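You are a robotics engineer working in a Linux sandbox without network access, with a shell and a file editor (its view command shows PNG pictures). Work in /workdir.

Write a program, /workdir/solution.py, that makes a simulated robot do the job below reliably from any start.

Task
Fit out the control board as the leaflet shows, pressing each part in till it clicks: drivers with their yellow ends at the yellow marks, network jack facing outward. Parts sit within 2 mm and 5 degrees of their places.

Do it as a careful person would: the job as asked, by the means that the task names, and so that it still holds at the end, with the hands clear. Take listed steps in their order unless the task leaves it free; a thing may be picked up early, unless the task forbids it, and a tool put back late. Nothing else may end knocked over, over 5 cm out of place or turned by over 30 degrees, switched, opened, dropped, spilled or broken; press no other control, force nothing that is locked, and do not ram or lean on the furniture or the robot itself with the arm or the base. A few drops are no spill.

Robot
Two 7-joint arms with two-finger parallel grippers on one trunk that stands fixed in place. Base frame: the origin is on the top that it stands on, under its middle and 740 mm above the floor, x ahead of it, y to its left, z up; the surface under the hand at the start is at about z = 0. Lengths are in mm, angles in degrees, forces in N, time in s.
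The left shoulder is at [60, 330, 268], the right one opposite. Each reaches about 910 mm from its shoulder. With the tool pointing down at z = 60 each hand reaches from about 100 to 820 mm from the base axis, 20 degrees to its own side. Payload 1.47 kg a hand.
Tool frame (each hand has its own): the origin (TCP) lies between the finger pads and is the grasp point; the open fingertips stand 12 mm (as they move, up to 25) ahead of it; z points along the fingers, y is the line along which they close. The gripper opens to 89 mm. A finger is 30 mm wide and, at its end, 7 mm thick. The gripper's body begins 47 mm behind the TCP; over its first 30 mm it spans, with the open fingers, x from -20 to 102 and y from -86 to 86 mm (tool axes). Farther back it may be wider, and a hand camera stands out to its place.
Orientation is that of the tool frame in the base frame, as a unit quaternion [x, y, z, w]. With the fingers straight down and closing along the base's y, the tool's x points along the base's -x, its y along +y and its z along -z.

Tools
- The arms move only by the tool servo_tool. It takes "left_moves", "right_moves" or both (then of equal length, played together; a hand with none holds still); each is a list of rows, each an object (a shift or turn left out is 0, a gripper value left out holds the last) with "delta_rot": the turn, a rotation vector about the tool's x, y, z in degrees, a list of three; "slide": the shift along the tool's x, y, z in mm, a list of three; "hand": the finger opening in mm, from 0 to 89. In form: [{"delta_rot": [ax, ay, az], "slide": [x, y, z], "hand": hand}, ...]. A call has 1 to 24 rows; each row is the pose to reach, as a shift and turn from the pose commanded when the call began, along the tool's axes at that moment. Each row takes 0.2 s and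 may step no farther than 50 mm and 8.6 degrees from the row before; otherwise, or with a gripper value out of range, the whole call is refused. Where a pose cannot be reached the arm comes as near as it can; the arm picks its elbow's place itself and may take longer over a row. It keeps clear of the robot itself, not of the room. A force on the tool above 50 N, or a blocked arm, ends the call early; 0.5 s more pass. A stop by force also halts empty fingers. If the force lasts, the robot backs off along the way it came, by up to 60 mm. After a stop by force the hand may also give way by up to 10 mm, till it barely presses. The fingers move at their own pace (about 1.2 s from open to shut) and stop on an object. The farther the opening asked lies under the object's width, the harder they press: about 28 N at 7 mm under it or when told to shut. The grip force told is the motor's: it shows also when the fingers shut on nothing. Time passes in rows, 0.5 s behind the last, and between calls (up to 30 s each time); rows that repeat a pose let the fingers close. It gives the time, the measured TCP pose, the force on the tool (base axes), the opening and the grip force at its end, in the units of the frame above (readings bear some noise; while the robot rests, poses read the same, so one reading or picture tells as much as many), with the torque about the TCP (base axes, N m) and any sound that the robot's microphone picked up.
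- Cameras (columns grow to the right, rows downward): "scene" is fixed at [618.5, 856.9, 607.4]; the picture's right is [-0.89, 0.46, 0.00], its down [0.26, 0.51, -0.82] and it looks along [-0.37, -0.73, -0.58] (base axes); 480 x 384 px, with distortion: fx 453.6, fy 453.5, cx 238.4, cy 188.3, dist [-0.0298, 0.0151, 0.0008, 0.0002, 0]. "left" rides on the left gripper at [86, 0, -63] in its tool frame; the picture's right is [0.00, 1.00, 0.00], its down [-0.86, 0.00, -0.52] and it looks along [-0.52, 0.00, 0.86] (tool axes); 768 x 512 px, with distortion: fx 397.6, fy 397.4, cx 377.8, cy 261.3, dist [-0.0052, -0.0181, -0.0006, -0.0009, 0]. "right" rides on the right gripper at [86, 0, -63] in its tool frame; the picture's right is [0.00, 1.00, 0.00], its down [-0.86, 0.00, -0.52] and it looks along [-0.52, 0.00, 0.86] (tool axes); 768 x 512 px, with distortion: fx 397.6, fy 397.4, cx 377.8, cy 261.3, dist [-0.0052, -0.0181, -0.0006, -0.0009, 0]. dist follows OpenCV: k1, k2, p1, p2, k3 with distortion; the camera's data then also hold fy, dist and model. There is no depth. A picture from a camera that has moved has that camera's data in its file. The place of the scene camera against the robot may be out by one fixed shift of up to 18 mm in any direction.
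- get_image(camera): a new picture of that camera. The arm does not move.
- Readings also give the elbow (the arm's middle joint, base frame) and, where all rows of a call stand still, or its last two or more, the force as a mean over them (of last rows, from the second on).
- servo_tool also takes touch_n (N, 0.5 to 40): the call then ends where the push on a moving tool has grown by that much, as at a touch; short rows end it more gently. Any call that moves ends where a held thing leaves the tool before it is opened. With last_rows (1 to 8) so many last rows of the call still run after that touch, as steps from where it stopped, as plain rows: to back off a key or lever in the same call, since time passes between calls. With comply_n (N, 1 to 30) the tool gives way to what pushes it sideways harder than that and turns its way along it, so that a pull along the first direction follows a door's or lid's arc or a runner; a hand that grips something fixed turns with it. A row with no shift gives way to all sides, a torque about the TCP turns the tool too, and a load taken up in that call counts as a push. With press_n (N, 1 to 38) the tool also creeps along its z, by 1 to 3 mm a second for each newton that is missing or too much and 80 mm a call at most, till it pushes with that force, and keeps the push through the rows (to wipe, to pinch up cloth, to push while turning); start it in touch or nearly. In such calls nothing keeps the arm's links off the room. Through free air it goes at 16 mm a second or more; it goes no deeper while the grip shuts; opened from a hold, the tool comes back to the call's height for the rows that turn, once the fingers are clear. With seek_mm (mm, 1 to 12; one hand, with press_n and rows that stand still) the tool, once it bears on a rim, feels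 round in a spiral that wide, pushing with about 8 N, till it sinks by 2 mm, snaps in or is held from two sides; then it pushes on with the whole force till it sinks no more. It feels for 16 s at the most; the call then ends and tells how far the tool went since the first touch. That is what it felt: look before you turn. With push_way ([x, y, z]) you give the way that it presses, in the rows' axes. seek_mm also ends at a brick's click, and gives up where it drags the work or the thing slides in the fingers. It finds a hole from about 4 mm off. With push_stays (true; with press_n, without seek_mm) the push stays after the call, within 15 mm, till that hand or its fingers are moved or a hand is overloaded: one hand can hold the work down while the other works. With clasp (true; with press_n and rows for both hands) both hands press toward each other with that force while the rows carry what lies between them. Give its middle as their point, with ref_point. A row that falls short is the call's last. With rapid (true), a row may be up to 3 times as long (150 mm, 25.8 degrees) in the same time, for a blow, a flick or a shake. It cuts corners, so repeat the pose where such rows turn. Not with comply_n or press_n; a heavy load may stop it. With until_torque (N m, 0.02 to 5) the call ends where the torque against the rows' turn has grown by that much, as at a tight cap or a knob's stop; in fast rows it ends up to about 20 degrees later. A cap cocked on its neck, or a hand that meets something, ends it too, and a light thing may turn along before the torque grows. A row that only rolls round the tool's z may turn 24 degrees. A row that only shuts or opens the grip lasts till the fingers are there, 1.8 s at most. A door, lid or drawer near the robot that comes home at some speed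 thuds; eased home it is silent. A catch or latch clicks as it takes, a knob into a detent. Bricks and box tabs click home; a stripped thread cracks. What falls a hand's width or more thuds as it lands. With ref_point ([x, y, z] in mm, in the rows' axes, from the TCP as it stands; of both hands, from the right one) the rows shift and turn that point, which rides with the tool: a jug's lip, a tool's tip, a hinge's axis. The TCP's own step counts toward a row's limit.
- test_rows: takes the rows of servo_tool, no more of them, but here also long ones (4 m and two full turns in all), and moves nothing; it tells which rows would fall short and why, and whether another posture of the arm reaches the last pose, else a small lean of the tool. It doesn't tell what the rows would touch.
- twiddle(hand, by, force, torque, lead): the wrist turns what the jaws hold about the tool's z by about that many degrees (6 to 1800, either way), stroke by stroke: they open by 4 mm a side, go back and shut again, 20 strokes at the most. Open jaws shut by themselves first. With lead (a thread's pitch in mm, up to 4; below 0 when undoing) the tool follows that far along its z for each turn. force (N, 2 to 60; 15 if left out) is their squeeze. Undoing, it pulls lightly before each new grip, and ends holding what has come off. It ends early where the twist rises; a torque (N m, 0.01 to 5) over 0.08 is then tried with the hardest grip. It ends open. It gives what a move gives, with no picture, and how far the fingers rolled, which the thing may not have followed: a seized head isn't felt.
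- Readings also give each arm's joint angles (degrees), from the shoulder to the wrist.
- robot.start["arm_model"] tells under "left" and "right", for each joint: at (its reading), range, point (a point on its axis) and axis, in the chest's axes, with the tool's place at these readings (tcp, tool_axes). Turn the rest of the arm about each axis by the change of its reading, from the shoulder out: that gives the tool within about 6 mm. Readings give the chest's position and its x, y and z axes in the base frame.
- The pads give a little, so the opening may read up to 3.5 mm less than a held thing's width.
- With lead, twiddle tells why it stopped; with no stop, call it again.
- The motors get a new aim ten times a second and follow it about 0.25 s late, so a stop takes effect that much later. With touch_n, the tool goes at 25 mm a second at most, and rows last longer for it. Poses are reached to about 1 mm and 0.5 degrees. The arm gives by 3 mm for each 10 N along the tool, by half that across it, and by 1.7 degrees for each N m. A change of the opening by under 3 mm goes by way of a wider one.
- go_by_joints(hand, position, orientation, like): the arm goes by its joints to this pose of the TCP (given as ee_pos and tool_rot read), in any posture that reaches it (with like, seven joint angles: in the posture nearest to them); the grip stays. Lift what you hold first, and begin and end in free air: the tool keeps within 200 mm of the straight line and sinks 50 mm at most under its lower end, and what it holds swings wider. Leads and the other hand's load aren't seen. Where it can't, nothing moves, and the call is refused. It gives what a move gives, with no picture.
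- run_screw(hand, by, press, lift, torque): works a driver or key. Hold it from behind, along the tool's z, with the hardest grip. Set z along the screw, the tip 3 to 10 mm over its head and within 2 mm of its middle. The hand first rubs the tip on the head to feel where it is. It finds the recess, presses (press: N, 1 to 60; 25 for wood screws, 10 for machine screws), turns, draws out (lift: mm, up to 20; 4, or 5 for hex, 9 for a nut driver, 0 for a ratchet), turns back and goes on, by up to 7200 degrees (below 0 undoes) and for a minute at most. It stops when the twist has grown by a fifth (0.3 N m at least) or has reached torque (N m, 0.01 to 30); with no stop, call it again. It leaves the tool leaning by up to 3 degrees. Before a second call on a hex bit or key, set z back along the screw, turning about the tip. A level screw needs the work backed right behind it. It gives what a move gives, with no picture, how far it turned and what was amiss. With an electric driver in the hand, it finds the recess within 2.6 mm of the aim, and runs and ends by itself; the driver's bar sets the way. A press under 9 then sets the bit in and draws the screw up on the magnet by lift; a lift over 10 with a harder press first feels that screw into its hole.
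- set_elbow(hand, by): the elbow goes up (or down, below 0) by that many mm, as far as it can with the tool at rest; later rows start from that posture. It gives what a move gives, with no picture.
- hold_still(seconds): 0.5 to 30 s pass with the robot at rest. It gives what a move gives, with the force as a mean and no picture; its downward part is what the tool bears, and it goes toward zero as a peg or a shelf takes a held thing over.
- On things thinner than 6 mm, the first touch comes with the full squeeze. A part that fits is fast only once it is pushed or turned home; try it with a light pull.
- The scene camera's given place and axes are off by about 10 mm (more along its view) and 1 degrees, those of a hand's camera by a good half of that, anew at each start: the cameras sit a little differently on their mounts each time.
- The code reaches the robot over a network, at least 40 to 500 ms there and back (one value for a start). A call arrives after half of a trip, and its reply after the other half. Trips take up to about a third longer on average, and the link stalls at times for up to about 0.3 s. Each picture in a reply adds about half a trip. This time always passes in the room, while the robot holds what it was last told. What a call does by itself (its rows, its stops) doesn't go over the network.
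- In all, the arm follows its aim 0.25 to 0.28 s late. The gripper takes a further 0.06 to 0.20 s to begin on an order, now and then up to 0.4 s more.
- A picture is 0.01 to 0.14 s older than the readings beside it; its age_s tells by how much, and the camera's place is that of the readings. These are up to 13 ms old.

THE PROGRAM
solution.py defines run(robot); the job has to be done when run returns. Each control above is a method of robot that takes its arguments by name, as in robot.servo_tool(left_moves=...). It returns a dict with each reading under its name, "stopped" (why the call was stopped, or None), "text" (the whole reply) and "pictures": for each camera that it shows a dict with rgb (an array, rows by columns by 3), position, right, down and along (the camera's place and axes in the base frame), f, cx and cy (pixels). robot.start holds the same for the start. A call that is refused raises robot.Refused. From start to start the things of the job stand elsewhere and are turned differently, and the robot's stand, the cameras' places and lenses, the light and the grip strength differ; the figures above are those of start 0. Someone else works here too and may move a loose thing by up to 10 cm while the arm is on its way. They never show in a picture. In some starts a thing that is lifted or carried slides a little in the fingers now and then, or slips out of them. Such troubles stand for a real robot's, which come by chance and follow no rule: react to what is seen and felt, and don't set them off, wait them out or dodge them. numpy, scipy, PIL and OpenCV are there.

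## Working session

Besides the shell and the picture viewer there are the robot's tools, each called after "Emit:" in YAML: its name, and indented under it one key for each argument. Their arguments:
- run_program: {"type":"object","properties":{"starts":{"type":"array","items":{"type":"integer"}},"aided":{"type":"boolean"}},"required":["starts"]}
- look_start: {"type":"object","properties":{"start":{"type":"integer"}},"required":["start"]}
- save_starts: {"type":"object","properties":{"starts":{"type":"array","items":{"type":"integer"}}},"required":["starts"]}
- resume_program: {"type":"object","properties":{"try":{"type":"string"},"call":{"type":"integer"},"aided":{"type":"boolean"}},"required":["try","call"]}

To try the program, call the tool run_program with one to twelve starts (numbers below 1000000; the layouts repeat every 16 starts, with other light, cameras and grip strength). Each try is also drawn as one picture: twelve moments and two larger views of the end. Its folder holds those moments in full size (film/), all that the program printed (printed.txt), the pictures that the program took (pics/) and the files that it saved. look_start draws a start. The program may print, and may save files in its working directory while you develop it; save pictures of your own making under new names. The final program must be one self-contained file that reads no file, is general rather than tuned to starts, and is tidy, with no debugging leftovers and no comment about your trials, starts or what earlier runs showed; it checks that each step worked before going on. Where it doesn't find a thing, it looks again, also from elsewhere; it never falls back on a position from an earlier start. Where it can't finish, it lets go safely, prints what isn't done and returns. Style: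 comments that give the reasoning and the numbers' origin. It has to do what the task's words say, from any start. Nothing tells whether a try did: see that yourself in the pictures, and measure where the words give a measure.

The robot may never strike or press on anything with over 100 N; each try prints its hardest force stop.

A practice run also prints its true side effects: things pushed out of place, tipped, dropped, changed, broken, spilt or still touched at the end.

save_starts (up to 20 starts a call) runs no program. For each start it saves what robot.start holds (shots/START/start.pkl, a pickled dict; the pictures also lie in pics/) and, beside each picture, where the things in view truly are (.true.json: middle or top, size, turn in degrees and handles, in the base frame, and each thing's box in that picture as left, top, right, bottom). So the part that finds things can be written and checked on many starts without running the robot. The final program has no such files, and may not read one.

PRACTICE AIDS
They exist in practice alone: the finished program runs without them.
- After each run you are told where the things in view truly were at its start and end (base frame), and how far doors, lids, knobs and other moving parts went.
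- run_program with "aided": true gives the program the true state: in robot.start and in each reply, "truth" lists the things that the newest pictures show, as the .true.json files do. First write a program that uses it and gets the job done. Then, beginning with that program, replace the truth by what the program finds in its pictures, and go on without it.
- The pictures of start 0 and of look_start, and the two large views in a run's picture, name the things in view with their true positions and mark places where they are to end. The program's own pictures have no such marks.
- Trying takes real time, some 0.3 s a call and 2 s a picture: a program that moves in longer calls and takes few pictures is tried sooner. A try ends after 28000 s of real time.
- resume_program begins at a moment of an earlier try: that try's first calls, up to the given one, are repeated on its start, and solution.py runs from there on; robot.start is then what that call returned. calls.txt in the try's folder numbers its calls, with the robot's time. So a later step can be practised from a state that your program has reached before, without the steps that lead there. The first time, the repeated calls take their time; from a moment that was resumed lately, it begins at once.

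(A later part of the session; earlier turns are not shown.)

```bash
cd /workdir && ls && wc -l src/*.py && cat ex3.py
```

```text
__pycache__
an1.py
avg.py
avg2.py
ba.py
ba2.py
base.py
build.py
cal.py
cal14.pkl
cal14.py
cal14b.pkl
cal14b.py
cam.py
col.npy
col.py
col2.py
collect.py
colplot.py
crops.py
data.py
dbg.py
dev.py
ex.py
ex3.py
fitboard.py
fitparts.py
fp2.py
geo.py
h.pkl
lab.pkl
lab.py
lay.py
lg.py
mont.py
o1.py
o1.txt
o2.txt
old_motion.py
pics
rect.py
replay.py
runs
shots
show.py
solution.py
src
start0
t1.py
t2.py
t3.py
t4.py
th.py
th2.py
th3.py
th4.py
th5.py
tp.py
ts.py
tv.py
v
   65 src/edges.py
   40 src/ex2.py
  121 src/g.py
  361 src/job.py
   86 src/models.py
  282 src/motion.py
  209 src/plan.py
  294 src/scene.py
  247 src/vision.py
 1705 total
import sys;sys.path[:0]=['/workdir/src','/workdir']
from tp import *
def run(robot):
    s=int(os.getcwd().split('start')[-1]);W=world(s);J=Job(robot);sc=J.scene
    for k in ('board','sheet','rack','things'):setattr(sc,k,getattr(W.scene,k))
    B=sc.board
    def truth(a,th):
        T=robot.get_image(camera=a.side)['truth'];t=min(T,key=lambda t:np.linalg.norm(t['centre']-th.middle));return B.inv()(t['centre']).round(1),t['yaw'],t['tilt'],t['foot_top_z']
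    for th in [t for t in sc.things if 'fuse' in t.kind.name and 6<t.pose.p[2]<10 and t.pose.R[2,2]>.9][:1]:
        picks=[p for p in J.planner.picks(th) if p.grasp.width<6 and tilt(p.place*p.grasp.pose)<3]
        picks=[p for a,sd in product(J.arms[:1],(Pose(),HALF_TURN)) for p in J.planner.reached(a,picks,sd,th) if p]
        h=max(picks,key=lambda p:p.grasp.area);a=h.arm;print(th.kind.name,B.inv()*th.pose,show(h))
        J.go(a,a.chain.solve([th.pose*h.grasp.pose*BACK],h.q)[0])
        tool=th.pose*h.grasp.pose;a.settle(tool*Pose([0,0,-24]),1,opening=4.7+2*h.spare);a.settle(tool,.5,touch_n=8);a.grip(0);p0=a.pose;print('gripped',a.opening,a.reply['left_grasp_force'],truth(a,th))
        def rep(tag):print(tag,'cmd',(a.aim.p-p0.p)@B.R,'is',(a.pose.p-p0.p)@B.R,'F',a.force@B.R,'T',np.array(a.reply['left_wrist_torque'])@B.R,a.opening,a.reply['stopped'])
        for z in range(2,15,2):
            a.send([tool.moved(UP*z)]*3);rep('pull')
            if a.opening<3 or a.pose.p[2]-p0.p[2]>4.5:break
        print(truth(a,th))
        a.grip(4.7+2*h.spare);a.settle(tool,.5);a.grip(0);p0=a.pose;print('gripped',a.opening,truth(a,th))
        u,v=B.inv()(th.middle)[:2];d=B.R@([np.sign(u),0,0] if 87.8-abs(u)<51.8-abs(v) else [0,np.sign(v),0])
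        for x in range(2,27,2):
            a.send([tool.moved(d*x)]*3);rep('slide')
            if x%6==0:print(truth(a,th))
            if a.reply['stopped']:break
        a.send([a.aim.moved(UP*z) for z in (2,4,6,6,6)]);rep('lift');a.slide(a.aim.moved(UP*20));rep('lift');print(truth(a,th))
```

```bash
cd /workdir && cat src/g.py src/models.py
```

```text
import numpy as np, cv2
from functools import cache, cached_property
from itertools import islice, product, takewhile
from scipy.spatial.transform import Rotation

UP = np.array([0.0, 0.0, 1.0])


def unit(v):
    v = np.asarray(v, float)
    return v / np.linalg.norm(v, axis=-1, keepdims=True)


def turn(vector):
    return Rotation.from_rotvec(vector, degrees=True).as_matrix()


class Pose:
    def __init__(self, p=(0, 0, 0), R=np.eye(3)):
        self.p, self.R = np.array(p, float), np.array(R, float)

    def __mul__(self, other):
        return Pose(self.p + self.R @ other.p, self.R @ other.R)

    def __call__(self, points):
        return np.asarray(points, float) @ self.R.T + self.p

    def inv(self):
        return Pose(-self.R.T @ self.p, self.R.T)

    def moved(self, change):
        return Pose(self.p + change[:3], turn(change[3:]) @ self.R if len(change) > 3 else self.R)

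    def since(self, other):
        return np.r_[self.p - other.p, Rotation.from_matrix(self.R @ other.R.T).as_rotvec(degrees=True)]

    def __repr__(self):
        return '%s %s' % (np.round(self.p, 1), np.round(Rotation.from_matrix(self.R).as_euler('ZYX', degrees=True), 1))


def block(x0, x1, y0, y1, z0, z1, radius=0.0):
    lo, hi = np.array([x0, y0, z0], float), np.array([x1, y1, z1], float)
    return np.r_[(lo + hi) / 2, np.eye(3).ravel(), np.abs(hi - lo) / 2, radius]


def rod(a, b, radius):
    a, b = np.asarray(a, float), np.asarray(b, float)
    return np.r_[(a + b) / 2, np.linalg.svd([b - a])[2].ravel(), np.linalg.norm(b - a) / 2, 0, 0, radius]


def carried(solids, R, p):
    solids = np.asarray(solids, float).reshape(-1, 16)
    Rt = np.swapaxes(R, -1, -2)
    out = np.empty(Rt.shape[:-2] + solids.shape)
    out[..., :3] = solids[:, :3] @ Rt + np.asarray(p)[..., None, :]
    out[..., 3:12] = (solids[:, 3:12].reshape(-1, 3) @ Rt).reshape(out.shape[:-1] + (9,))
    out[..., 12:] = solids[:, 12:]
    return out


def cast(solids, origin, rays):
    """Depth, solid and face (0..2) that each ray meets first."""
    depth, which, face = np.full(len(rays), np.inf), np.full(len(rays), -1), np.zeros(len(rays), int)
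    if not len(rays):
        return depth, which, face
    to, half = solids[:, :3] - origin, solids[:, 12:15] + solids[:, 15:]
    far, size = np.linalg.norm(to, axis=1), np.linalg.norm(half, axis=1)
    cone = np.where(far > size, np.arcsin(np.minimum(size / far, 1)), np.pi)
    middle = unit(rays.sum(0))
    spread = np.arccos(np.clip((rays @ middle).min(), -1, 1))
    for k in np.flatnonzero(np.arccos(np.clip(to @ middle / far, -1, 1)) <= cone + spread):
        i = np.flatnonzero(rays @ to[k] >= far[k] * np.cos(cone[k]))
        axes = solids[k, 3:12].reshape(3, 3)
        pace = 1 / (axes @ rays[i].T + 1e-12)
        mid, reach = (axes @ to[k])[:, None] * pace, half[k, :, None] * np.abs(pace)
        enter = mid - reach
        near = enter.max(0)
        hit = (near < (mid + reach).min(0)) & (near > 0) & (near < depth[i])
        i = i[hit]
        depth[i], which[i], face[i] = near[hit], k, enter[:, hit].argmax(0)
    return depth, which, face


class View:
    def __init__(self, picture, mount=Pose()):
        self.rgb = picture['rgb']
        self.lens = (picture['f'], picture.get('fy', picture['f']), picture['cx'], picture['cy'], *picture.get('dist', [0] * 5))
        axes = np.array([picture['right'], picture['down'], picture['along']]).T
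        self.told = Pose(picture['position'], Rotation.from_matrix(axes).as_matrix())
        self.pose = self.told * mount
        self.last = np.array(self.rgb.shape[1::-1]) - 1

    def project(self, points):
        fx, fy, cx, cy, k1, k2, p1, p2, k3 = self.lens
        local = (np.asarray(points) - self.pose.p) @ self.pose.R
        z = np.maximum(local[..., 2], 1e-3)
        x, y = local[..., 0] / z, local[..., 1] / z
        r = np.minimum(x * x + y * y, 2.0)
        gain = 1 + r * (k1 + r * (k2 + r * k3)) + 2 * (p1 * y + p2 * x)
        return np.stack([(x * gain + p2 * r) * fx + cx, (y * gain + p1 * r) * fy + cy], -1)

    def rays(self, pixels):
        return undistort(self.lens, pixels) @ self.pose.R.T

    def on_level(self, pixels, z):
        rays = self.rays(pixels)
        return self.pose.p + rays * ((z - self.pose.p[2]) / rays[:, 2])[:, None]

    def inside(self, pixels, margin=0):
        return ((pixels > margin) & (pixels < self.last - margin)).all(-1)


def undistort(lens, pixels):
    fx, fy, cx, cy, *dist = lens
    flat = cv2.undistortPoints(np.asarray(pixels, float).reshape(-1, 1, 2), np.array([[fx, 0, cx], [0, fy, cy], [0, 0, 1]]), np.array(dist, float))
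    return unit(np.c_[flat[:, 0], np.ones(len(flat))])


def log(*a):
    log.sink(*a)
log.sink=print
from g import *
from scipy.spatial import ConvexHull

MATERIALS = (UNKNOWN, TABLE, PCB, PLATE, BLACK, RACK, SHINY, MIRROR, PAPER, SMOKE, YELLOW, GREEN, NAVY, BLUE, SKY, RED) = range(16)


def box(material, x, y, width, length, z0, z1, sharp=True):
    return material, sharp, block(x - width / 2, x + width / 2, y - length / 2, y + length / 2, z0, z1)


class Shape:
    def __init__(self, boxes, step):
        self.material, self.sharp, self.solids = (np.array(column) for column in zip(*boxes))
        self.step = step
        self.lo, self.hi = self.solids[:, :3] - self.solids[:, 12:15], self.solids[:, :3] + self.solids[:, 12:15]
        self.corners = np.concatenate([np.where(pick, self.hi, self.lo) for pick in product((0, 1), repeat=3)])
        self.bulk = block(*np.c_[self.lo.min(0), self.hi.max(0)].ravel())
        self.middle, self.radius = self.bulk[:3], np.linalg.norm(self.bulk[12:15])

    def spaced(self, lo, hi, step):
        n = max(1, round((hi - lo) / step))
        return lo + (np.arange(n) + 0.5) * (hi - lo) / n, (hi - lo) / n

    def buried(self, points):
        return ((points[:, None] > self.lo) & (points[:, None] < self.hi)).all(2).any(1)

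    @cached_property
    def edges(self):
        """Pieces of edges: their middles and half their run."""
        middles, halves = [], []
        for lo, hi in zip(self.lo[self.sharp], self.hi[self.sharp]):
            for axis in np.flatnonzero(hi - lo > 2):
                places, length = self.spaced(lo[axis], hi[axis], self.step)
                for place, pick in product(places, product((0, 1), repeat=2)):
                    middles.append(np.where(np.insert(pick, axis, 0), hi, lo))
                    middles[-1][axis] = place
                    halves.append(np.eye(3)[axis] * length / 2)
        _, first = np.unique(np.round(np.array(middles) * 2.1), axis=0, return_index=True)
        return np.array(middles)[first], np.array(halves)[first]

    @cached_property
    def skin(self):
        """Patches of the surface: middles, normals as long as the area, materials."""
        patches = []
        for lo, hi, material in zip(self.lo, self.hi, self.material):
            for axis, side in product(range(3), (-1, 1)):
                (first, a), (second, b) = (self.spaced(lo[k], hi[k], 0.7 * self.step) for k in np.delete(range(3), axis))
                level = (hi if side > 0 else lo)[axis] + 0.02 * side
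                patches += [(*np.insert(place, axis, level), *np.eye(3)[axis] * side * a * b, material) for place in product(first, second) if a * b > 0.5]
        patches = np.array(patches)
        patches = patches[~self.buried(patches[:, :3]) & (patches[:, 6] != UNKNOWN)]
        return patches[:, :3], patches[:, 3:6], patches[:, 6].astype(int)


def driver(colour):
    return Shape([box(SHINY, 0, 0, 15.3, 20.4, 8.5, 10), box(YELLOW, 0, -7.85, 13.9, 4.3, 10, 14), box(colour, 0, 2.65, 14, 14.1, 10, 11.5, False)]
                 + [box(colour, x, 2.65, 1.2, 14.1, 10, 21.7) for x in np.linspace(-6.4, 6.4, 5)]
                 + [box(BLACK, x, 0, 2.5, 20.4, 6, 8.5, False) for x in (-6.35, 6.35)]
                 + [box(UNKNOWN, x, 0, 0.7, 18.4, 0, 6, False) for x in (-6.35, 6.35)], 3.5)


def fuse(colour):
    return Shape([box(colour, 0, 0, 4, 18.4, 6.7, 17), box(colour, 0, 0, 4.7, 19, 17, 19)]
                 + [box(SHINY, 0, y, 0.8, 5.2, 0, 6.7) for y in (-4.65, 4.65)], 2.6)


NETWORK = Shape([box(NAVY, 0, 0, 24, 26, 8.5, 10), box(MIRROR, 0, -2.5, 15.7, 20.9, 10, 23.1, False), box(SHINY, 0, -2.5, 15.7, 20.9, 23.1, 23.4)]
                + [box(BLACK, x, 0, 2.5, 15.3, 6, 8.5, False) for x in (-10, 10)]
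                + [box(UNKNOWN, x, 0, 0.7, 13.4, 0, 6, False) for x in (-10, 10)], 3.5)
TERMINAL = Shape([box(GREEN, 0, 0, 15.8, 12.7, 7.8, 21.6), box(GREEN, 0, -0.2, 14.4, 7, 0, 7.8)]
                 + [box(BLACK, x, -6, 4, 0.8, 10.6, 15.4) for x in (-3.8, 3.8)]
                 + [box(SHINY, x, 1, 3.8, 3.8, 21, 21.9) for x in (-3.8, 3.8)], 3)
COVER = Shape([box(SMOKE, 0, 0, 35.6, 27.5, 0, 25.7)], 4.5)
HOLLOW_COVER = Shape([box(SMOKE, 0, 0, 35.6, 27.5, 24.2, 25.7)] + [box(SMOKE, x, 0, 1.5, 27.5, 0, 25.7) for x in (-17.05, 17.05)]
                     + [box(SMOKE, 0, y, 35.6, 1.5, 0, 25.7) for y in (-13, 13)], 4.5)
SHEET = Shape([box(PAPER, 0, 0.5, 420, 1, 0, 297)], 24)
LEANING = Pose([0, -96, 5.4], turn([-29.6, 0, 0]))
EASEL = np.array([block(-211, 211, -97, 97, 0, 5), block(-211, 211, -40, 97, 0, 90), block(-211, 211, 10, 97, 0, 180)])
RACK_SHAPE = Shape([box(RACK, 0, 0, 91.6, 95.6, 0, 12.8)], 12)
BOARD = Shape([box(PCB, 0, 0, 175.6, 103.7, -1.6, 0), box(PLATE, 0, 0, 204, 116, -15.6, -8.4),
               box(BLACK, -58, -27.9, 30.7, 22.8, 0, 9.1), box(BLACK, -8, -25.9, 25.5, 18, 0, 8.4), box(BLACK, 65, 0, 14.2, 14.2, 0, 0.45)]
              + [box(GREEN, u, -34, 19.8, 11.9, 0, 8.9) for u in (34, 64)]
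              + [box(SHINY, u, v, 8, 8, 0, 10.5, False) for u in (62, 74) for v in (20, 33)]
              + [box(SHINY, u * 83, v * 47, 6, 6, 0, 2.5, False) for u in (-1, 1) for v in (-1, 1)]
              + [box(SHINY, u * 95, v * 48, 7, 7, -8.4, -6, False) for u in (-1, 1) for v in (-1, 1)]
              + [part for u in (-57, -27, 3, 33) for part in (box(BLACK, u, 23.9, 17.9, 24, 0, 8.3), box(YELLOW, u, 9.6, 18.1, 4.1, 0, 0.1), box(SHINY, u, 46.15, 12.5, 4.8, 0, 6.6))], 6)
```

```bash
cd /workdir && cat src/motion.py
```

```text
from g import *
from scipy.sparse.csgraph import dijkstra
def facing(heading, pitch=0.0):
    return turn([0, 0, heading]) @ turn([0, -pitch, 0]) @ np.diag([-1.0, 1.0, -1.0])

def clearance(movers, others, enough=30.0):
    """movers (n,k,16), others (m,16) or (n,m,16)"""
    if len(movers) > 150 and others.ndim == 2:
        return np.concatenate([clearance(movers[k:k + 150], others, enough) for k in range(0, len(movers), 150)])
    others = np.broadcast_to(others, (len(movers),) + others.shape[-2:])
    size = np.linalg.norm(movers[..., 12:15], axis=-1) + movers[..., 15]
    apart = movers[:, :, None, :3] - others[:, None, :, :3]
    local = np.einsum('nmij,nkmj->nkmi', others[..., 3:12].reshape(others.shape[:2] + (3, 3)), apart)
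    rough = np.linalg.norm(np.maximum(np.abs(local) - others[:, None, :, 12:15], 0), axis=-1) - others[:, None, :, 15] - size[:, :, None]
    n, k, m = np.nonzero(rough < enough)
    a, b, d = movers[n, k], others[n, m], apart[n, k, m]
    A, B = a[:, 3:12].reshape(-1, 3, 3), b[:, 3:12].reshape(-1, 3, 3)
    toward = np.einsum('pi,pij->pj', local[n, k, m] - np.clip(local[n, k, m], -b[:, 12:15], b[:, 12:15]), B)
    back = np.einsum('pij,pj->pi', A, d)
    back = np.einsum('pi,pij->pj', back - np.clip(back, -a[:, 12:15], a[:, 12:15]), A)
    axes = np.concatenate([A, B, np.cross(A[:, :, None], B[:, None]).reshape(-1, 9, 3), toward[:, None], back[:, None]], 1)
    length = np.linalg.norm(axes, axis=-1)
    room = np.abs(axes @ d[:, :, None]) - np.abs(axes @ A.transpose(0, 2, 1)) @ a[:, 12:15, None] - np.abs(axes @ B.transpose(0, 2, 1)) @ b[:, 12:15, None]
    gap = np.where(length > 1e-4, room[..., 0] / np.maximum(length, 1e-4), -np.inf).max(1) - a[:, 15] - b[:, 15]
    least = np.full(len(movers), enough)
    np.minimum.at(least, n, gap)
    return least

def tip(opening):
    return np.sqrt(55 ** 2 - (opening / 2 - 8) ** 2) - 29.8

@cache
def hand_solids(opening, shut=None, margin=0.0):
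    inner, outer = (shut or opening) / 2, opening / 2
    t = tip(max(shut or opening, 16))
    fingers = [block(-15 - margin, 15 + margin, s * inner, s * (outer + thick + margin), t - back, t - front)
               for s in (-1, 1) for front, back, thick in ((0, 5, 8), (5, 14, 10.5), (14, 38, 13))]
    links = [rod((0, s * (outer + 12), t - 40), (0, s * (outer + 32), t - 68), 14) for s in (-1, 1)]
    return np.array(fingers + links + [block(-22, 22, -38, 38, -165, -62, 16), block(-55, -33, -20, 20, -125, -80, 3),
                                       block(72, 108, -19, 19, -105, -62, 3), rod((35, 0, -122), (85, 0, -92), 10)])


class Chain:
    def __init__(self, model, chest):
        self.at = np.radians(model['at'])
        self.limits = np.radians(model['range']).T + np.radians([[5], [-5]])
        self.limits[0, [3, 5]] = np.radians([38, 14])
        self.points, self.axes = np.array(model['point']) + chest, unit(model['axis'])
        self.tool = Pose(np.array(model['tcp']) + chest, Rotation.from_matrix(np.array(model['tool_axes']).T).as_matrix())
        self.K = np.array([np.cross(np.eye(3), a) for a in self.axes])
        P, A = self.points, self.axes
        foot = P[0] * [1, 1, 0]
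        self.column = np.array([rod(foot, P[0], 52), block(foot[0] - 45, foot[0] + 45, foot[1] - 45, foot[1] + 45, -20, -8, 22)])
        self.links = [(1, rod(P[1] - 70 * A[1], P[1] + 70 * A[1], 60)), (2, rod(P[1], P[2], 58)),
                      (3, rod(P[3] - 50 * A[3], P[3] + 50 * A[3], 58)), (3, rod(P[3], P[4], 70)),
                      (5, rod(P[5] - 45 * A[5], P[5] + 45 * A[5], 50)), (5, rod(P[6] - 30 * self.tool.R[:, 2], P[6] - 105 * self.tool.R[:, 2], 48))]

    def frames(self, q):
        R, p, out = np.tile(np.eye(3), (len(q), 1, 1)), np.zeros((len(q), 3)), []
        for d, K, point in zip((q - self.at).T, self.K, self.points):
            step = np.eye(3) + np.sin(d)[:, None, None] * K + (1 - np.cos(d))[:, None, None] * (K @ K)
            on_axis = R @ point + p
            R = R @ step
            p = on_axis - R @ point
            out.append((R, p))
        return out + [(R @ self.tool.R, R @ self.tool.p + p)]

    def poses(self, q):
        return [Pose(p, R) for R, p in zip(*self.frames(np.atleast_2d(q))[-1])]

    def solve(self, poses, seed=None):
        goal_p, goal_R = np.array([g.p for g in poses]), np.array([g.R for g in poses])
        if seed is None:
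            wrist = goal_p - 215 * goal_R[:, :, 2] - self.points[0]
            q = np.tile([0, 0, 0, 1.7, 0, 1.4, 0], (len(poses), 1))
            q[:, 0] = np.arctan2(wrist[:, 1], wrist[:, 0]) * self.axes[0, 2]
        else:
            q = np.array(np.broadcast_to(seed, (len(poses), 7)))
        todo = np.arange(len(q))
        for _ in range(30):
            frames = self.frames(q[todo])
            R, p = frames[-1]
            miss = np.c_[(goal_p[todo] - p) / 300, Rotation.from_matrix(goal_R[todo] @ R.transpose(0, 2, 1)).as_rotvec()]
            axes = np.stack([F @ a for (F, _), a in zip(frames, self.axes)], 1)
            points = np.stack([F @ a + t for (F, t), a in zip(frames, self.points)], 1)
            J = np.concatenate([np.cross(axes, p[:, None] - points) / 300, axes], 2)
            J[:, 2] = 0
            step = np.linalg.solve(J @ J.transpose(0, 2, 1) + 1e-3 * np.eye(7), J @ miss[:, :, None])[..., 0]
            new = q[todo] + step / np.maximum(1, np.abs(step[:, :6]).max(1, keepdims=True) / 0.5)
            new[:, :6] = np.clip(new[:, :6], *self.limits[:, :6])
            q[todo] = new
            todo = todo[np.abs(miss).max(1) > 1e-3]
            if not len(todo):
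                break
        if seed is None:
            q[:, 6] = (q[:, 6] + np.pi) % (2 * np.pi) - np.pi
        q[todo] = np.nan
        q[np.abs(q[:, 6]) > self.limits[1, 6]] = np.nan
        return q

    def solids(self, q, hand):
        frames = self.frames(np.atleast_2d(q))
        return np.concatenate([carried(s, *frames[k]) for k, s in self.links] + [carried(hand, *frames[-1])], 1)


LOW = block(-2000, 2000, -2000, 2000, 0, 24)


class Trouble(Exception):
    pass


class NoWay(Trouble):
    pass


class Arm:
    def __init__(self, robot, side, scene):
        self.robot, self.side, self.scene = robot, side, scene
        self.chain = Chain(robot.start['arm_model'][side], np.array(robot.start['chest position']))
        self.other = self.parking = self.load = self.grasp = self.table = None
        self.clicked = False
        self.read(robot.start)
        self.aim, self.mount = self.pose, Pose()
        self.camera = self.pose.inv() * View(robot.start['pictures'][side]).told

    def read(self, reply):
        get = lambda name: np.array(reply[f'{self.side}_{name}'], float)
        self.pose = Pose(get('ee_pos'), Rotation.from_quat(get('tool_rot')).as_matrix())
        self.q, self.force, self.opening = np.radians(get('joint angles')), get('ft_force'), float(get('grip_width'))
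        self.reply, self.clicked = reply, self.clicked or any(word in reply['text'] for word in ('snap', 'click'))
        if self.load:
            self.load.pose = self.pose * self.grasp.pose.inv()

    def hand(self):
        solids = hand_solids(round(self.opening))
        if self.load is None:
            return solids
        held = self.grasp.pose.inv()
        return np.vstack([solids, carried(self.load.shape.bulk, held.R, held.p)])

    def body(self, q=None, hand=None):
        return np.vstack([self.chain.column, self.chain.solids(self.q if q is None else q, self.hand() if hand is None else hand)[0]])

    def surroundings(self, without=()):
        """What is in the way once the other arm is parked."""
        return np.vstack([self.scene.obstacles(without), self.other.body(self.other.parking, hand_solids(60))])

    def room_for(self, q, obstacles, hand=None):
        q = np.atleast_2d(q)
        gaps, ok = np.full(len(q), -np.inf), np.isfinite(q[:, 0])
        if ok.any():
            solids = self.chain.solids(q[ok], self.hand() if hand is None else hand)
            own = np.concatenate([solids[:, :2], np.tile(self.chain.column, (len(solids), 1, 1))], 1)
            gaps[ok] = np.minimum(clearance(solids, obstacles), clearance(solids[:, 4:], own))
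        return gaps

    def send(self, poses, opening=None, **options):
        for first in range(0, len(poses), 24):
            batch, rows = poses[first:first + 24], []
            for pose in batch:
                step = self.aim.inv() * pose
                rows.append({'slide': step.p.tolist(), 'delta_rot': step.since(Pose())[3:].tolist()})
                if opening is not None:
                    rows[-1]['hand'] = float(np.clip(opening, 0, 89))
            self.read(self.robot.servo_tool(**{f'{self.side}_moves': rows}, **options))
            self.aim = self.pose if self.reply['stopped'] else batch[-1]
            if self.reply['stopped']:
                return False
        return True

    def slide(self, goal, step=30.0, **options):
        """Straight to the goal; False if something stopped the hand."""
        change = goal.since(self.aim)
        n = int(max(1, np.ceil(np.linalg.norm(change[:3]) / step), np.ceil(np.linalg.norm(change[3:]) / 8)))
        return self.send([self.aim.moved(change * k / n) for k in range(1, n + 1)], **options)

    def check(self, goal):
        if self.reply['stopped'] or np.linalg.norm(self.pose.p - goal.p) > 5:
            self.aim = self.pose
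            raise Trouble(f"the {self.side} hand did not arrive: {self.reply['stopped'] or 'out of reach'}")

    def line(self, goal, **options):
        if self.slide(goal, **options) and np.linalg.norm(self.pose.p - goal.p) > 2.5:
            self.aim = self.pose
            self.slide(goal, **options)
        self.check(goal)

    def seek(self, force):
        """Press down and feel for the hole; returns how far the hand sank."""
        before = self.pose.p[2]
        if self.send([self.aim] * 3, press_n=force, seek_mm=4, push_way=(-self.aim.R[2]).tolist()):
            self.aim = self.aim.moved(UP * (self.pose.p[2] - self.aim.p[2] - 0.3 * self.force[2]))
        return before - self.pose.p[2]

    def settle(self, goal, within=0.3, **options):
        self.line(goal, **options)
        for _ in range(5):
            miss = self.pose.since(goal)
            if np.linalg.norm(miss[:3]) < within and np.linalg.norm(miss[3:]) < 0.4:
                break
            self.aim = self.aim.moved(0.65 * miss)
            self.send([goal, goal], **options)
            self.check(goal)

    def grip(self, opening):
        self.send([self.aim] * 2, opening)

    def pinches(self, grasp):
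        return max(grasp.width - 4, 2) < self.opening < grasp.width + 2

    def check_load(self):
        if not self.pinches(self.grasp):
            raise Trouble(f'the {self.load.kind.name} slipped out')

    def between(self, a, b):
        poses = self.chain.poses(np.linspace(a, b, 9))
        steps = np.array([v.since(u) for u, v in zip(poses, poses[1:])])
        n = 8 * max(np.linalg.norm(steps[:, :3], axis=1).max() / 12, np.linalg.norm(steps[:, 3:], axis=1).max() / 5)
        return np.linspace(a, b, int(n) + 2)

    def route(self, goal):
        obstacles = np.vstack([self.scene.obstacles(), self.other.body(), LOW])
        need = np.clip(self.room_for([self.q, goal], obstacles).min() - 1.0, 0.0, 8.0)
        free = lambda a, b: self.room_for(self.between(a, b), obstacles).min() > need
        if free(self.q, goal):
            return [goal]
        nodes = [self.q, goal]
        for q in (self.q, goal):
            pose = self.chain.poses(q)[0]
            inward = unit((self.chain.points[0] - pose.p) * [1, 1, 0])
            shifts = [inward * back + UP * up for up, back in ((40, 0), (120, 0), (240, 0), (120, 100), (240, 150))]
            nodes += list(self.chain.solve([pose.moved(shift) for shift in shifts + [-70 * pose.R[:, 2], -150 * pose.R[:, 2]]], q))
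        for base, roll in product((self.q[0], goal[0], (self.q[0] + goal[0]) / 2), (self.q[6], goal[6])):
            for shoulder, elbow in ((-30, 115), (-10, 80), (-45, 95)):
                nodes.append(np.r_[base, np.radians([shoulder, 0, elbow, 0, 180 - elbow - shoulder]), roll])
        nodes = np.array(nodes)
        nodes = nodes[(self.room_for(nodes, obstacles) > need) | (np.arange(len(nodes)) < 2)]
        cost = np.linalg.norm((nodes[:, None] - nodes) * [1, 1, 1, 1, 0.5, 0.5, 0.3], axis=2) + 0.2
        checked = set()
        while True:
            total, before = dijkstra(cost, indices=0, return_predecessors=True)
            if np.isinf(total[1]):
                raise NoWay(f'the {self.side} arm finds no clear way')
            way = [1]
            while way[0]:
                way.insert(0, before[way[0]])
            for leg in zip(way, way[1:]):
                if leg not in checked and not free(*nodes[list(leg)]):
                    cost[leg] = cost[leg[::-1]] = np.inf
                    break
                checked.add(leg)
            else:
                return list(nodes[way[1:]])

    def swing(self, q):
        middle, pose = self.chain.poses([(self.q + q) / 2, q])
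        if np.linalg.norm(np.cross(middle.p - pose.p, self.pose.p - pose.p)) > 130 * np.linalg.norm(self.pose.p - pose.p) + 1:
            self.swing((self.q + q) / 2)
            return self.swing(q)
        try:
            self.read(self.robot.go_by_joints(hand=self.side, position=pose.p.tolist(), like=np.degrees(q).tolist(),
                                              orientation=Rotation.from_matrix(pose.R).as_quat().tolist()))
            self.aim = pose
        except self.robot.Refused as refusal:
            log('refused', refusal, pose, np.degrees(q - self.q).round())
            if np.abs(q - self.q).max() > 1.0:
                self.swing((self.q + q) / 2)
                return self.swing(q)
            self.send(self.chain.poses(self.between(self.q, q)[1:]))
        self.check(pose)

    def travel(self, goal):
        for corner in self.route(goal):
            self.swing(corner)

    def parked(self):
        return np.abs(self.q - self.parking).max() < 0.3

    def park(self):
        if not self.parked():
            self.travel(self.parking)
```

```bash
cd /workdir && cat src/job.py
```

```text
from plan import *

CLOSE, FAR = 190, 440
PARKS = {'left': (40, 0, -95, 90, 0, 90, 0), 'right': (35, -38, 0, 123, 0, 95, 0)}


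class Job:
    def __init__(self, robot):
        self.robot, self.scene = robot, Scene()
        self.arms = [Arm(robot, side, self.scene) for side in PARKS]
        self.planner = Planner(self.scene, self.arms)
        for arm, other in zip(self.arms, self.arms[::-1]):
            arm.other, arm.parking = other, np.radians(PARKS[arm.side])

    # Looking

    def snap(self, arm):
        picture = self.robot.get_image(camera=arm.side)['pictures'][arm.side]
        table = table_colour(picture['rgb'])
        arm.table = arm.table if table is None else table
        robot = np.vstack([TRUNK, arm.body(hand=hand_solids(round(arm.opening))[:-2]), arm.other.body(hand=hand_solids(round(arm.other.opening)))])
        return Photo(picture, arm.mount, arm.table, robot)

    def go(self, arm, q):
        try:
            arm.other.park()
        except NoWay:
            arm.park()
            arm.other.park()
        arm.travel(q)

    def stances(self, arms, targets, distances, pitches, headings, aim=(0, 0)):
        """Free postures that show a target at a place of the picture: (cost of going there, arm, joints, camera)."""
        found, turns = [], [facing(heading, pitch) for heading in range(0, 360, headings) for pitch in pitches]
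        for arm in arms:
            tools = [Pose(target - R @ arm.camera(distance * unit([*aim, 1])), R) for target in targets for distance in distances for R in turns]
            q = arm.chain.solve(tools)
            room = arm.room_for(q, np.vstack([arm.surroundings(), LOW]))
            costs = strain(q) + 0.3 * np.abs(q - arm.q).max(1) + 0.6 * (not arm.other.parked())
            found += [(costs[k], arm, q[k], tools[k] * arm.camera) for k in np.flatnonzero(room > 12)]
        return found

    def blockers(self, arm, q):
        return np.vstack([TRUNK, arm.body(q, arm.hand()[:-2]), arm.other.body(arm.other.parking)])

    def visit(self, stances):
        for _, arm, q, _ in sorted(stances, key=lambda stance: stance[0])[:6]:
            try:
                self.go(arm, q)
                return arm, self.snap(arm)
            except NoWay:
                pass
        raise NoWay('no view of the place can be had')

    def look_at(self, target, distance, earlier=(), arms=None, aim=(0, 0)):
        """A photo of a place from another side than the earlier ones."""
        stances, solids = [], self.scene.contents()[0]
        for cost, arm, q, camera in self.stances(arms or self.arms, [target], (distance, 1.35 * distance), (-25, -10, 0, 12), 15, aim):
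            way = unit(camera.p - target)
            nearest = min((np.degrees(np.arccos(min(way @ unit(photo.pose.p - target), 1))) for photo in earlier), default=90)
            cost += 0.05 * abs(np.degrees(np.arccos(way[2])) - 32) + 0.1 * max(48 - nearest, 0) + 3 * np.linalg.norm(camera.p - target) / distance
            stances.append((cost, arm, q, camera))
        ring = target + np.array([[9 * np.cos(a), 9 * np.sin(a), -4] for a in np.arange(8) * np.pi / 4])
        return self.visit([(cost + 3 * hidden(ring, camera.p, solids).mean() + 9 * hidden(ring, camera.p, self.blockers(arm, q)).mean(), arm, q, camera)
                           for cost, arm, q, camera in sorted(stances, key=lambda stance: stance[0])[:80]])

    def survey(self, distance, least):
        """The photo that shows most of what is still unseen, or None if that is too little."""
        unseen, solids = self.scene.unseen, self.scene.contents()[0]
        if len(unseen) < least:
            return None
        stances = self.stances(self.arms, unseen[::len(unseen) // 12 + 1], [distance], (-15, 0), 30)
        stances.sort(key=lambda stance: 12 * stance[0] - in_view(unseen, stance[3], NOTHING).sum())
        gains = [in_view(unseen, camera, np.vstack([solids, self.blockers(arm, q)])).sum() for _, arm, q, camera in stances[:150]]
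        stances = [(12 * stance[0] - gain, *stance[1:]) for stance, gain in zip(stances, gains) if gain >= least]
        log('survey', len(unseen), max(gains, default=0))
        return self.visit(stances) if stances else None

    def get_bearings(self):
        scene, photos = self.scene, []
        for arm in self.arms:
            arm.table = self.first_table(arm)
            arm.line(arm.aim.moved(UP * max(360 - arm.aim.p[2], 0)), opening=30)
        for target in ((330, 180, 0), (330, 180, 0), (450, 350, 0), (300, 0, 0), (500, 100, 0)):
            photos.append(self.look_at(np.array(target), 480, [photo for _, photo in photos], self.arms[:1]))
            scene.find_board(photos[-1][1])
            if scene.board:
                break
        else:
            raise Trouble('the board is not to be seen')
        scene.unseen = scene.cells(450)
        scene.cross_off(photos[-1][1])
        while len(photos) < 9 and (shot := self.survey(FAR, 45)):
            photos.append(shot)
            scene.cross_off(shot[1])
        scene.calibrate(self.arms, photos)
        scene.find_fixtures([photo for _, photo in photos])
        if not scene.sheet:
            raise Trouble('the leaflet is not to be seen')
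        wide = list(photos)
        for arm in sorted(self.arms, key=Arm.parked):
            earlier = []
            for distance, aim in ((290, (-0.42, -0.15)), (230, (0, -0.1)), (290, (0.42, -0.15)), (260, (0, -0.25))):
                photos.append(self.look_at(scene.board.p, distance, earlier, [arm], aim))
                earlier.append(photos[-1][1])
        if min(scene.calibrate(self.arms, photos)) < 3:
            raise Trouble('the cameras cannot be calibrated')
        scene.find_fixtures([photo for _, photo in wide])
        scene.unseen = scene.cells(450)
        for _, photo in photos:
            scene.update(photo)
        log('hints', len(scene.unseen), [(hint.middle.round().tolist(), max(hint.fits, key=hint.fits.get).name) for hint in scene.hints])

    def first_table(self, arm):
        colours = (table_colour(self.robot.start['pictures'][side]['rgb']) for side in (arm.side, arm.other.side, 'scene'))
        return next((colour for colour in colours if colour is not None), np.array([115, 140, 165]))

    def examine(self, hint):
        """Look at a hint from two sides and make out the parts there."""
        scene, photos, sightings, spot = self.scene, [], [], hint.middle
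        for _ in range(2):
            photos.append(self.look_at(spot, CLOSE, photos)[1])
            sightings.append(scene.update(photos[-1]))
            near = [other for other in scene.hints if other.family is hint.family and apart(other.middle, spot) < 35]
            if not near:
                log('nothing at', spot)
                return
            hint = min(near, key=lambda other: apart(other.middle, spot))
            spot = hint.middle
        for other in sorted(scene.hints, key=lambda other: (FUSE_COVER in other.fits, apart(other.middle, spot))):
            places = [new.middle for found in sightings for new in found if new.family is other.family and apart(new.middle, other.middle) < 16]
            if other in scene.hints and (other is hint or len(places) > 1 and apart(other.middle, spot) < 60):
                if not scene.identify(photos, np.mean(places or [spot], 0), other.fits) and other is hint:
                    scene.dismiss(hint)

    def find(self, kind):
        """A loose part of that kind; the bench is searched anew if none is known."""
        scene, searches = self.scene, [(FAR, 520), (330, 450)]
        for _ in range(60):
            things = [thing for thing in scene.loose() if thing.kind is kind]
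            hints = [hint for hint in scene.hints if kind in hint.fits]
            if things:
                return min(things, key=lambda thing: apart(thing.middle, scene.board.p))
            if hints:
                self.examine(max(hints, key=lambda hint: 2 * hint.fits[kind] - max(hint.fits.values())))
            elif shot := self.survey(searches[0][0], 2):
                scene.update(shot[1])
            elif len(searches) > 1:
                searches.pop(0)
                scene.unseen, scene.dismissed = scene.cells(searches[0][1]), []
            else:
                break
        raise Trouble(f'no {kind.name} is to be found')

    def clear_doubts(self, places):
        """Examine the hints next to the places where the fingers are to go."""
        for _ in range(6):
            hints = [hint for hint in self.scene.hints if min(apart(hint.middle, place) for place in places) < 60]
            if hints:
                self.examine(hints[0])

    # Handling

    def close_on(self, arm, thing, grasp, spare):
        """From the back-off pose, go in and take hold."""
        tool, opening = thing.pose * grasp.pose, grasp.width + 2 * spare
        arm.settle(tool * Pose([0, 0, -24]), 1.0, opening=opening)
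        try:
            arm.settle(tool, 0.35 if grasp.bite < 7 or spare < 4 else 0.8, touch_n=8)
        except Trouble:
            if np.linalg.norm(arm.pose.p - tool.p) > 1.5:
                raise
        shift = (tool.inv() * arm.pose).p * [1, 0, 1]
        arm.grip(grasp.width - 8)
        log('closed', arm.side, arm.opening, grasp.width, shift, arm.force)
        if not arm.pinches(grasp):
            self.let_go(arm, opening)
            raise Trouble(f'the fingers missed the {thing.kind.name}')
        arm.grasp, arm.load, thing.held = grasp._replace(pose=grasp.pose * Pose(shift)), thing, True

    def let_go(self, arm, opening):
        if arm.load:
            arm.load.held, arm.load = arm.other.load is arm.load, None
        arm.grip(opening)
        arm.line(arm.aim * BACK)

    def pick(self, thing, hold):
        arm, scene = hold.arm, self.scene
        self.go(arm, arm.chain.solve([thing.pose * hold.grasp.pose * BACK], hold.q)[0])
        photo = self.snap(arm)
        if not scene.confirm(thing, photo):
            scene.lose(thing)
            scene.update(photo)
            raise Trouble(f'the {thing.kind.name} is no longer where it was')
        scene.update(photo)
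        if any(apart(hint.middle, thing.middle) < 45 for hint in scene.hints):
            raise Trouble(f'something new lies next to the {thing.kind.name}')
        try:
            self.close_on(arm, thing, hold.grasp, hold.spare)
        except Trouble:
            scene.failures.append((arm, thing.pose * hold.grasp.pose))
            scene.lose(thing)
            raise
        arm.line(arm.aim.moved(UP * 12), touch_n=20)
        log('lifted', arm.force, arm.opening)
        arm.line(arm.aim.moved(LIFT - UP * 12))
        arm.check_load()

    def refit(self, arm, photos):
        """Measure how the part sits between the fingers."""
        arm.check_load()
        thing, axes = arm.load, np.kron(np.eye(2), arm.pose.R)
        looks = [self.scene.look(photo, [thing]) for photo in photos]
        prior = lambda *slack: axes @ np.diag(1 / np.square(slack)) @ axes.T
        match = Match(thing.shape, looks, thing.pose, prior(0.7, 0.7, 0.7, 0.5, 1.5, 0.5), (4, 3, 2, 1.5))
        change = axes.T @ match.pose.since(thing.pose)
        log('refit', change, round(match.score), round(match.area), round(match.support, 2))
        thing.pose = thing.pose.moved(axes @ (change * [1, 0, 1, 0, 1, 0]))
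        arm.grasp = arm.grasp._replace(pose=thing.pose.inv() * arm.pose)

    def hand_over(self, thing, pick, fitting):
        giver, taker, grasp = pick.arm, fitting.arm, fitting.grasp
        for _, mine, theirs in islice(self.planner.meetings(pick._replace(grasp=giver.grasp), fitting, thing), 4):
            try:
                self.go(giver, mine)
                self.refit(giver, [self.snap(giver)])
                taker.travel(taker.chain.solve([thing.pose * grasp.pose * BACK], theirs)[0])
                break
            except NoWay as trouble:
                log('no meeting', trouble, np.degrees(mine), np.degrees(theirs))
        else:
            raise Trouble('the hands find no place to meet')
        self.refit(giver, [self.snap(taker), self.snap(giver)])
        for _ in range(8):
            if hand_gaps([giver.grasp], grasp)[0] > 0.4:
                break
            grasp = grasp._replace(pose=grasp.pose * Pose([0, 0, -0.3]))
        else:
            raise Trouble(f'the {thing.kind.name} leaves no room for the other hand')
        self.close_on(taker, thing, grasp, 4)
        self.let_go(giver, giver.grasp.width + 7)

    def press_home(self, hold):
        arm, seat, thing = hold.arm, hold.place, hold.arm.load
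        self.go(arm, arm.chain.solve([(seat * arm.grasp.pose).moved(LIFT)], hold.q)[0])
        entry = self.scene.entry(thing, seat)
        for attempt in range(2):
            self.refit(arm, [self.snap(arm)])
            goal = seat * arm.grasp.pose
            arm.settle(goal.moved(UP * (entry + 2)), 0.6, touch_n=8)
            log('entry', entry, arm.pose.since(goal), arm.force)
            arm.clicked = False
            for _ in range(3):
                sunk = arm.seek(20)
                log('pressed', arm.pose.since(goal), arm.force, arm.clicked)
                if arm.clicked or sunk < 3 or arm.pose.p[2] < goal.p[2]:
                    break
            if arm.clicked:
                break
            arm.line(arm.aim.moved(UP * 15))
            arm.line(goal.moved(LIFT))
        else:
            raise Trouble(f'the {thing.kind.name} does not click in')
        self.let_go(arm, arm.grasp.width + 2 * hold.spare)
        thing.pose, thing.seated = seat, True
        photo = self.snap(arm)
        self.scene.confirm(thing, photo)
        self.scene.update(photo)

    def set_down(self, hold):
        arm, thing = hold.arm, hold.arm.load
        self.go(arm, arm.chain.solve([(hold.place * arm.grasp.pose).moved(LIFT)], hold.q)[0])
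        self.refit(arm, [self.snap(arm)])
        arm.slide(hold.place * arm.grasp.pose, touch_n=3)
        self.let_go(arm, arm.grasp.width + 10)
        self.scene.lose(thing)

    def shift(self, thing, limit=np.inf):
        plan = self.planner.shifting(thing)
        if plan is None or plan[0].cost > limit - 0.5:
            return False
        self.pick(thing, plan[0])
        self.set_down(plan[1])
        return True

    def recover(self):
        """Free the hands after a trouble."""
        for arm in self.arms:
            arm.aim = arm.pose
            if arm.load and not arm.pinches(arm.grasp):
                self.scene.lose(arm.load)
                self.scene.unseen = self.scene.cells(450)
                arm.load = None
            if arm.room_for(arm.q, np.vstack([self.scene.obstacles(), LOW, arm.other.body()]))[0] < 3:
                arm.slide(arm.aim.moved(LIFT) if arm.load else arm.aim * BACK)
        for arm in self.arms:
            if arm.load:
                if hold := self.planner.set_down(arm, arm.load, arm.grasp):
                    self.set_down(hold)

    def install(self, kind, seat):
        scene = self.scene
        thing = self.find(kind)
        self.clear_doubts([thing.middle, seat.p])
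        if thing not in scene.things:
            return False
        blocking = [other for other in scene.loose() if other is not thing and clearance(placed(kind.shape.bulk, seat)[None], placed(other.shape.bulk, other.pose))[0] < 1]
        plan = None if blocking else self.planner.fitting(thing, seat)
        if plan and plan[0] > 9.5 and self.shift(thing, plan[1].cost):
            return False
        if plan is None:
            nearby = [other for other in scene.loose() if other is not thing and min(apart(other.middle, thing.middle), apart(other.middle, seat.p)) < 50]
            if not any(self.shift(other) for other in blocking or [thing] + nearby):
                raise Trouble(f'the {kind.name} cannot be taken hold of')
            return False
        _, pick, fitting = plan
        self.pick(thing, pick)
        if fitting.arm is not pick.arm:
            self.hand_over(thing, pick, fitting)
        self.press_home(fitting)
        return True

    def clear_board(self):
        """Take off the board what the parts fitted before it would hem in."""
        scene = self.scene
        for _ in range(6):
            if hints := [hint for hint in scene.hints if scene.on_board(hint.middle, 10)]:
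                self.examine(hints[0])
        for thing in [thing for thing in scene.loose() if scene.on_board(thing.middle, 10)]:
            before = [Thing(kind, scene.board * Pose(place)) for kind, place in takewhile(lambda step: step[0] is not thing.kind, STEPS)]
            scene.things += before
            plan = self.planner.fitting(thing, scene.board * Pose(STEPS[len(before)][1]))
            scene.things = [other for other in scene.things if other not in before]
            if plan is None or plan[0] > 9.5:
                self.shift(thing)

    def work(self):
        self.get_bearings()
        try:
            self.clear_board()
        except Trouble as trouble:
            log('TROUBLE', trouble)
        for kind, place in STEPS:
            log('=====', kind.name, place)
            for attempt in range(8):
                try:
                    self.recover()
                    if self.install(kind, self.scene.board * Pose(place)):
                        break
                except Trouble as trouble:
                    log('TROUBLE', trouble)
            else:
                print('not done', kind.name)
                break
        self.recover()
        for arm in self.arms:
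            arm.park()


def run(robot):
    Job(robot).work()
```

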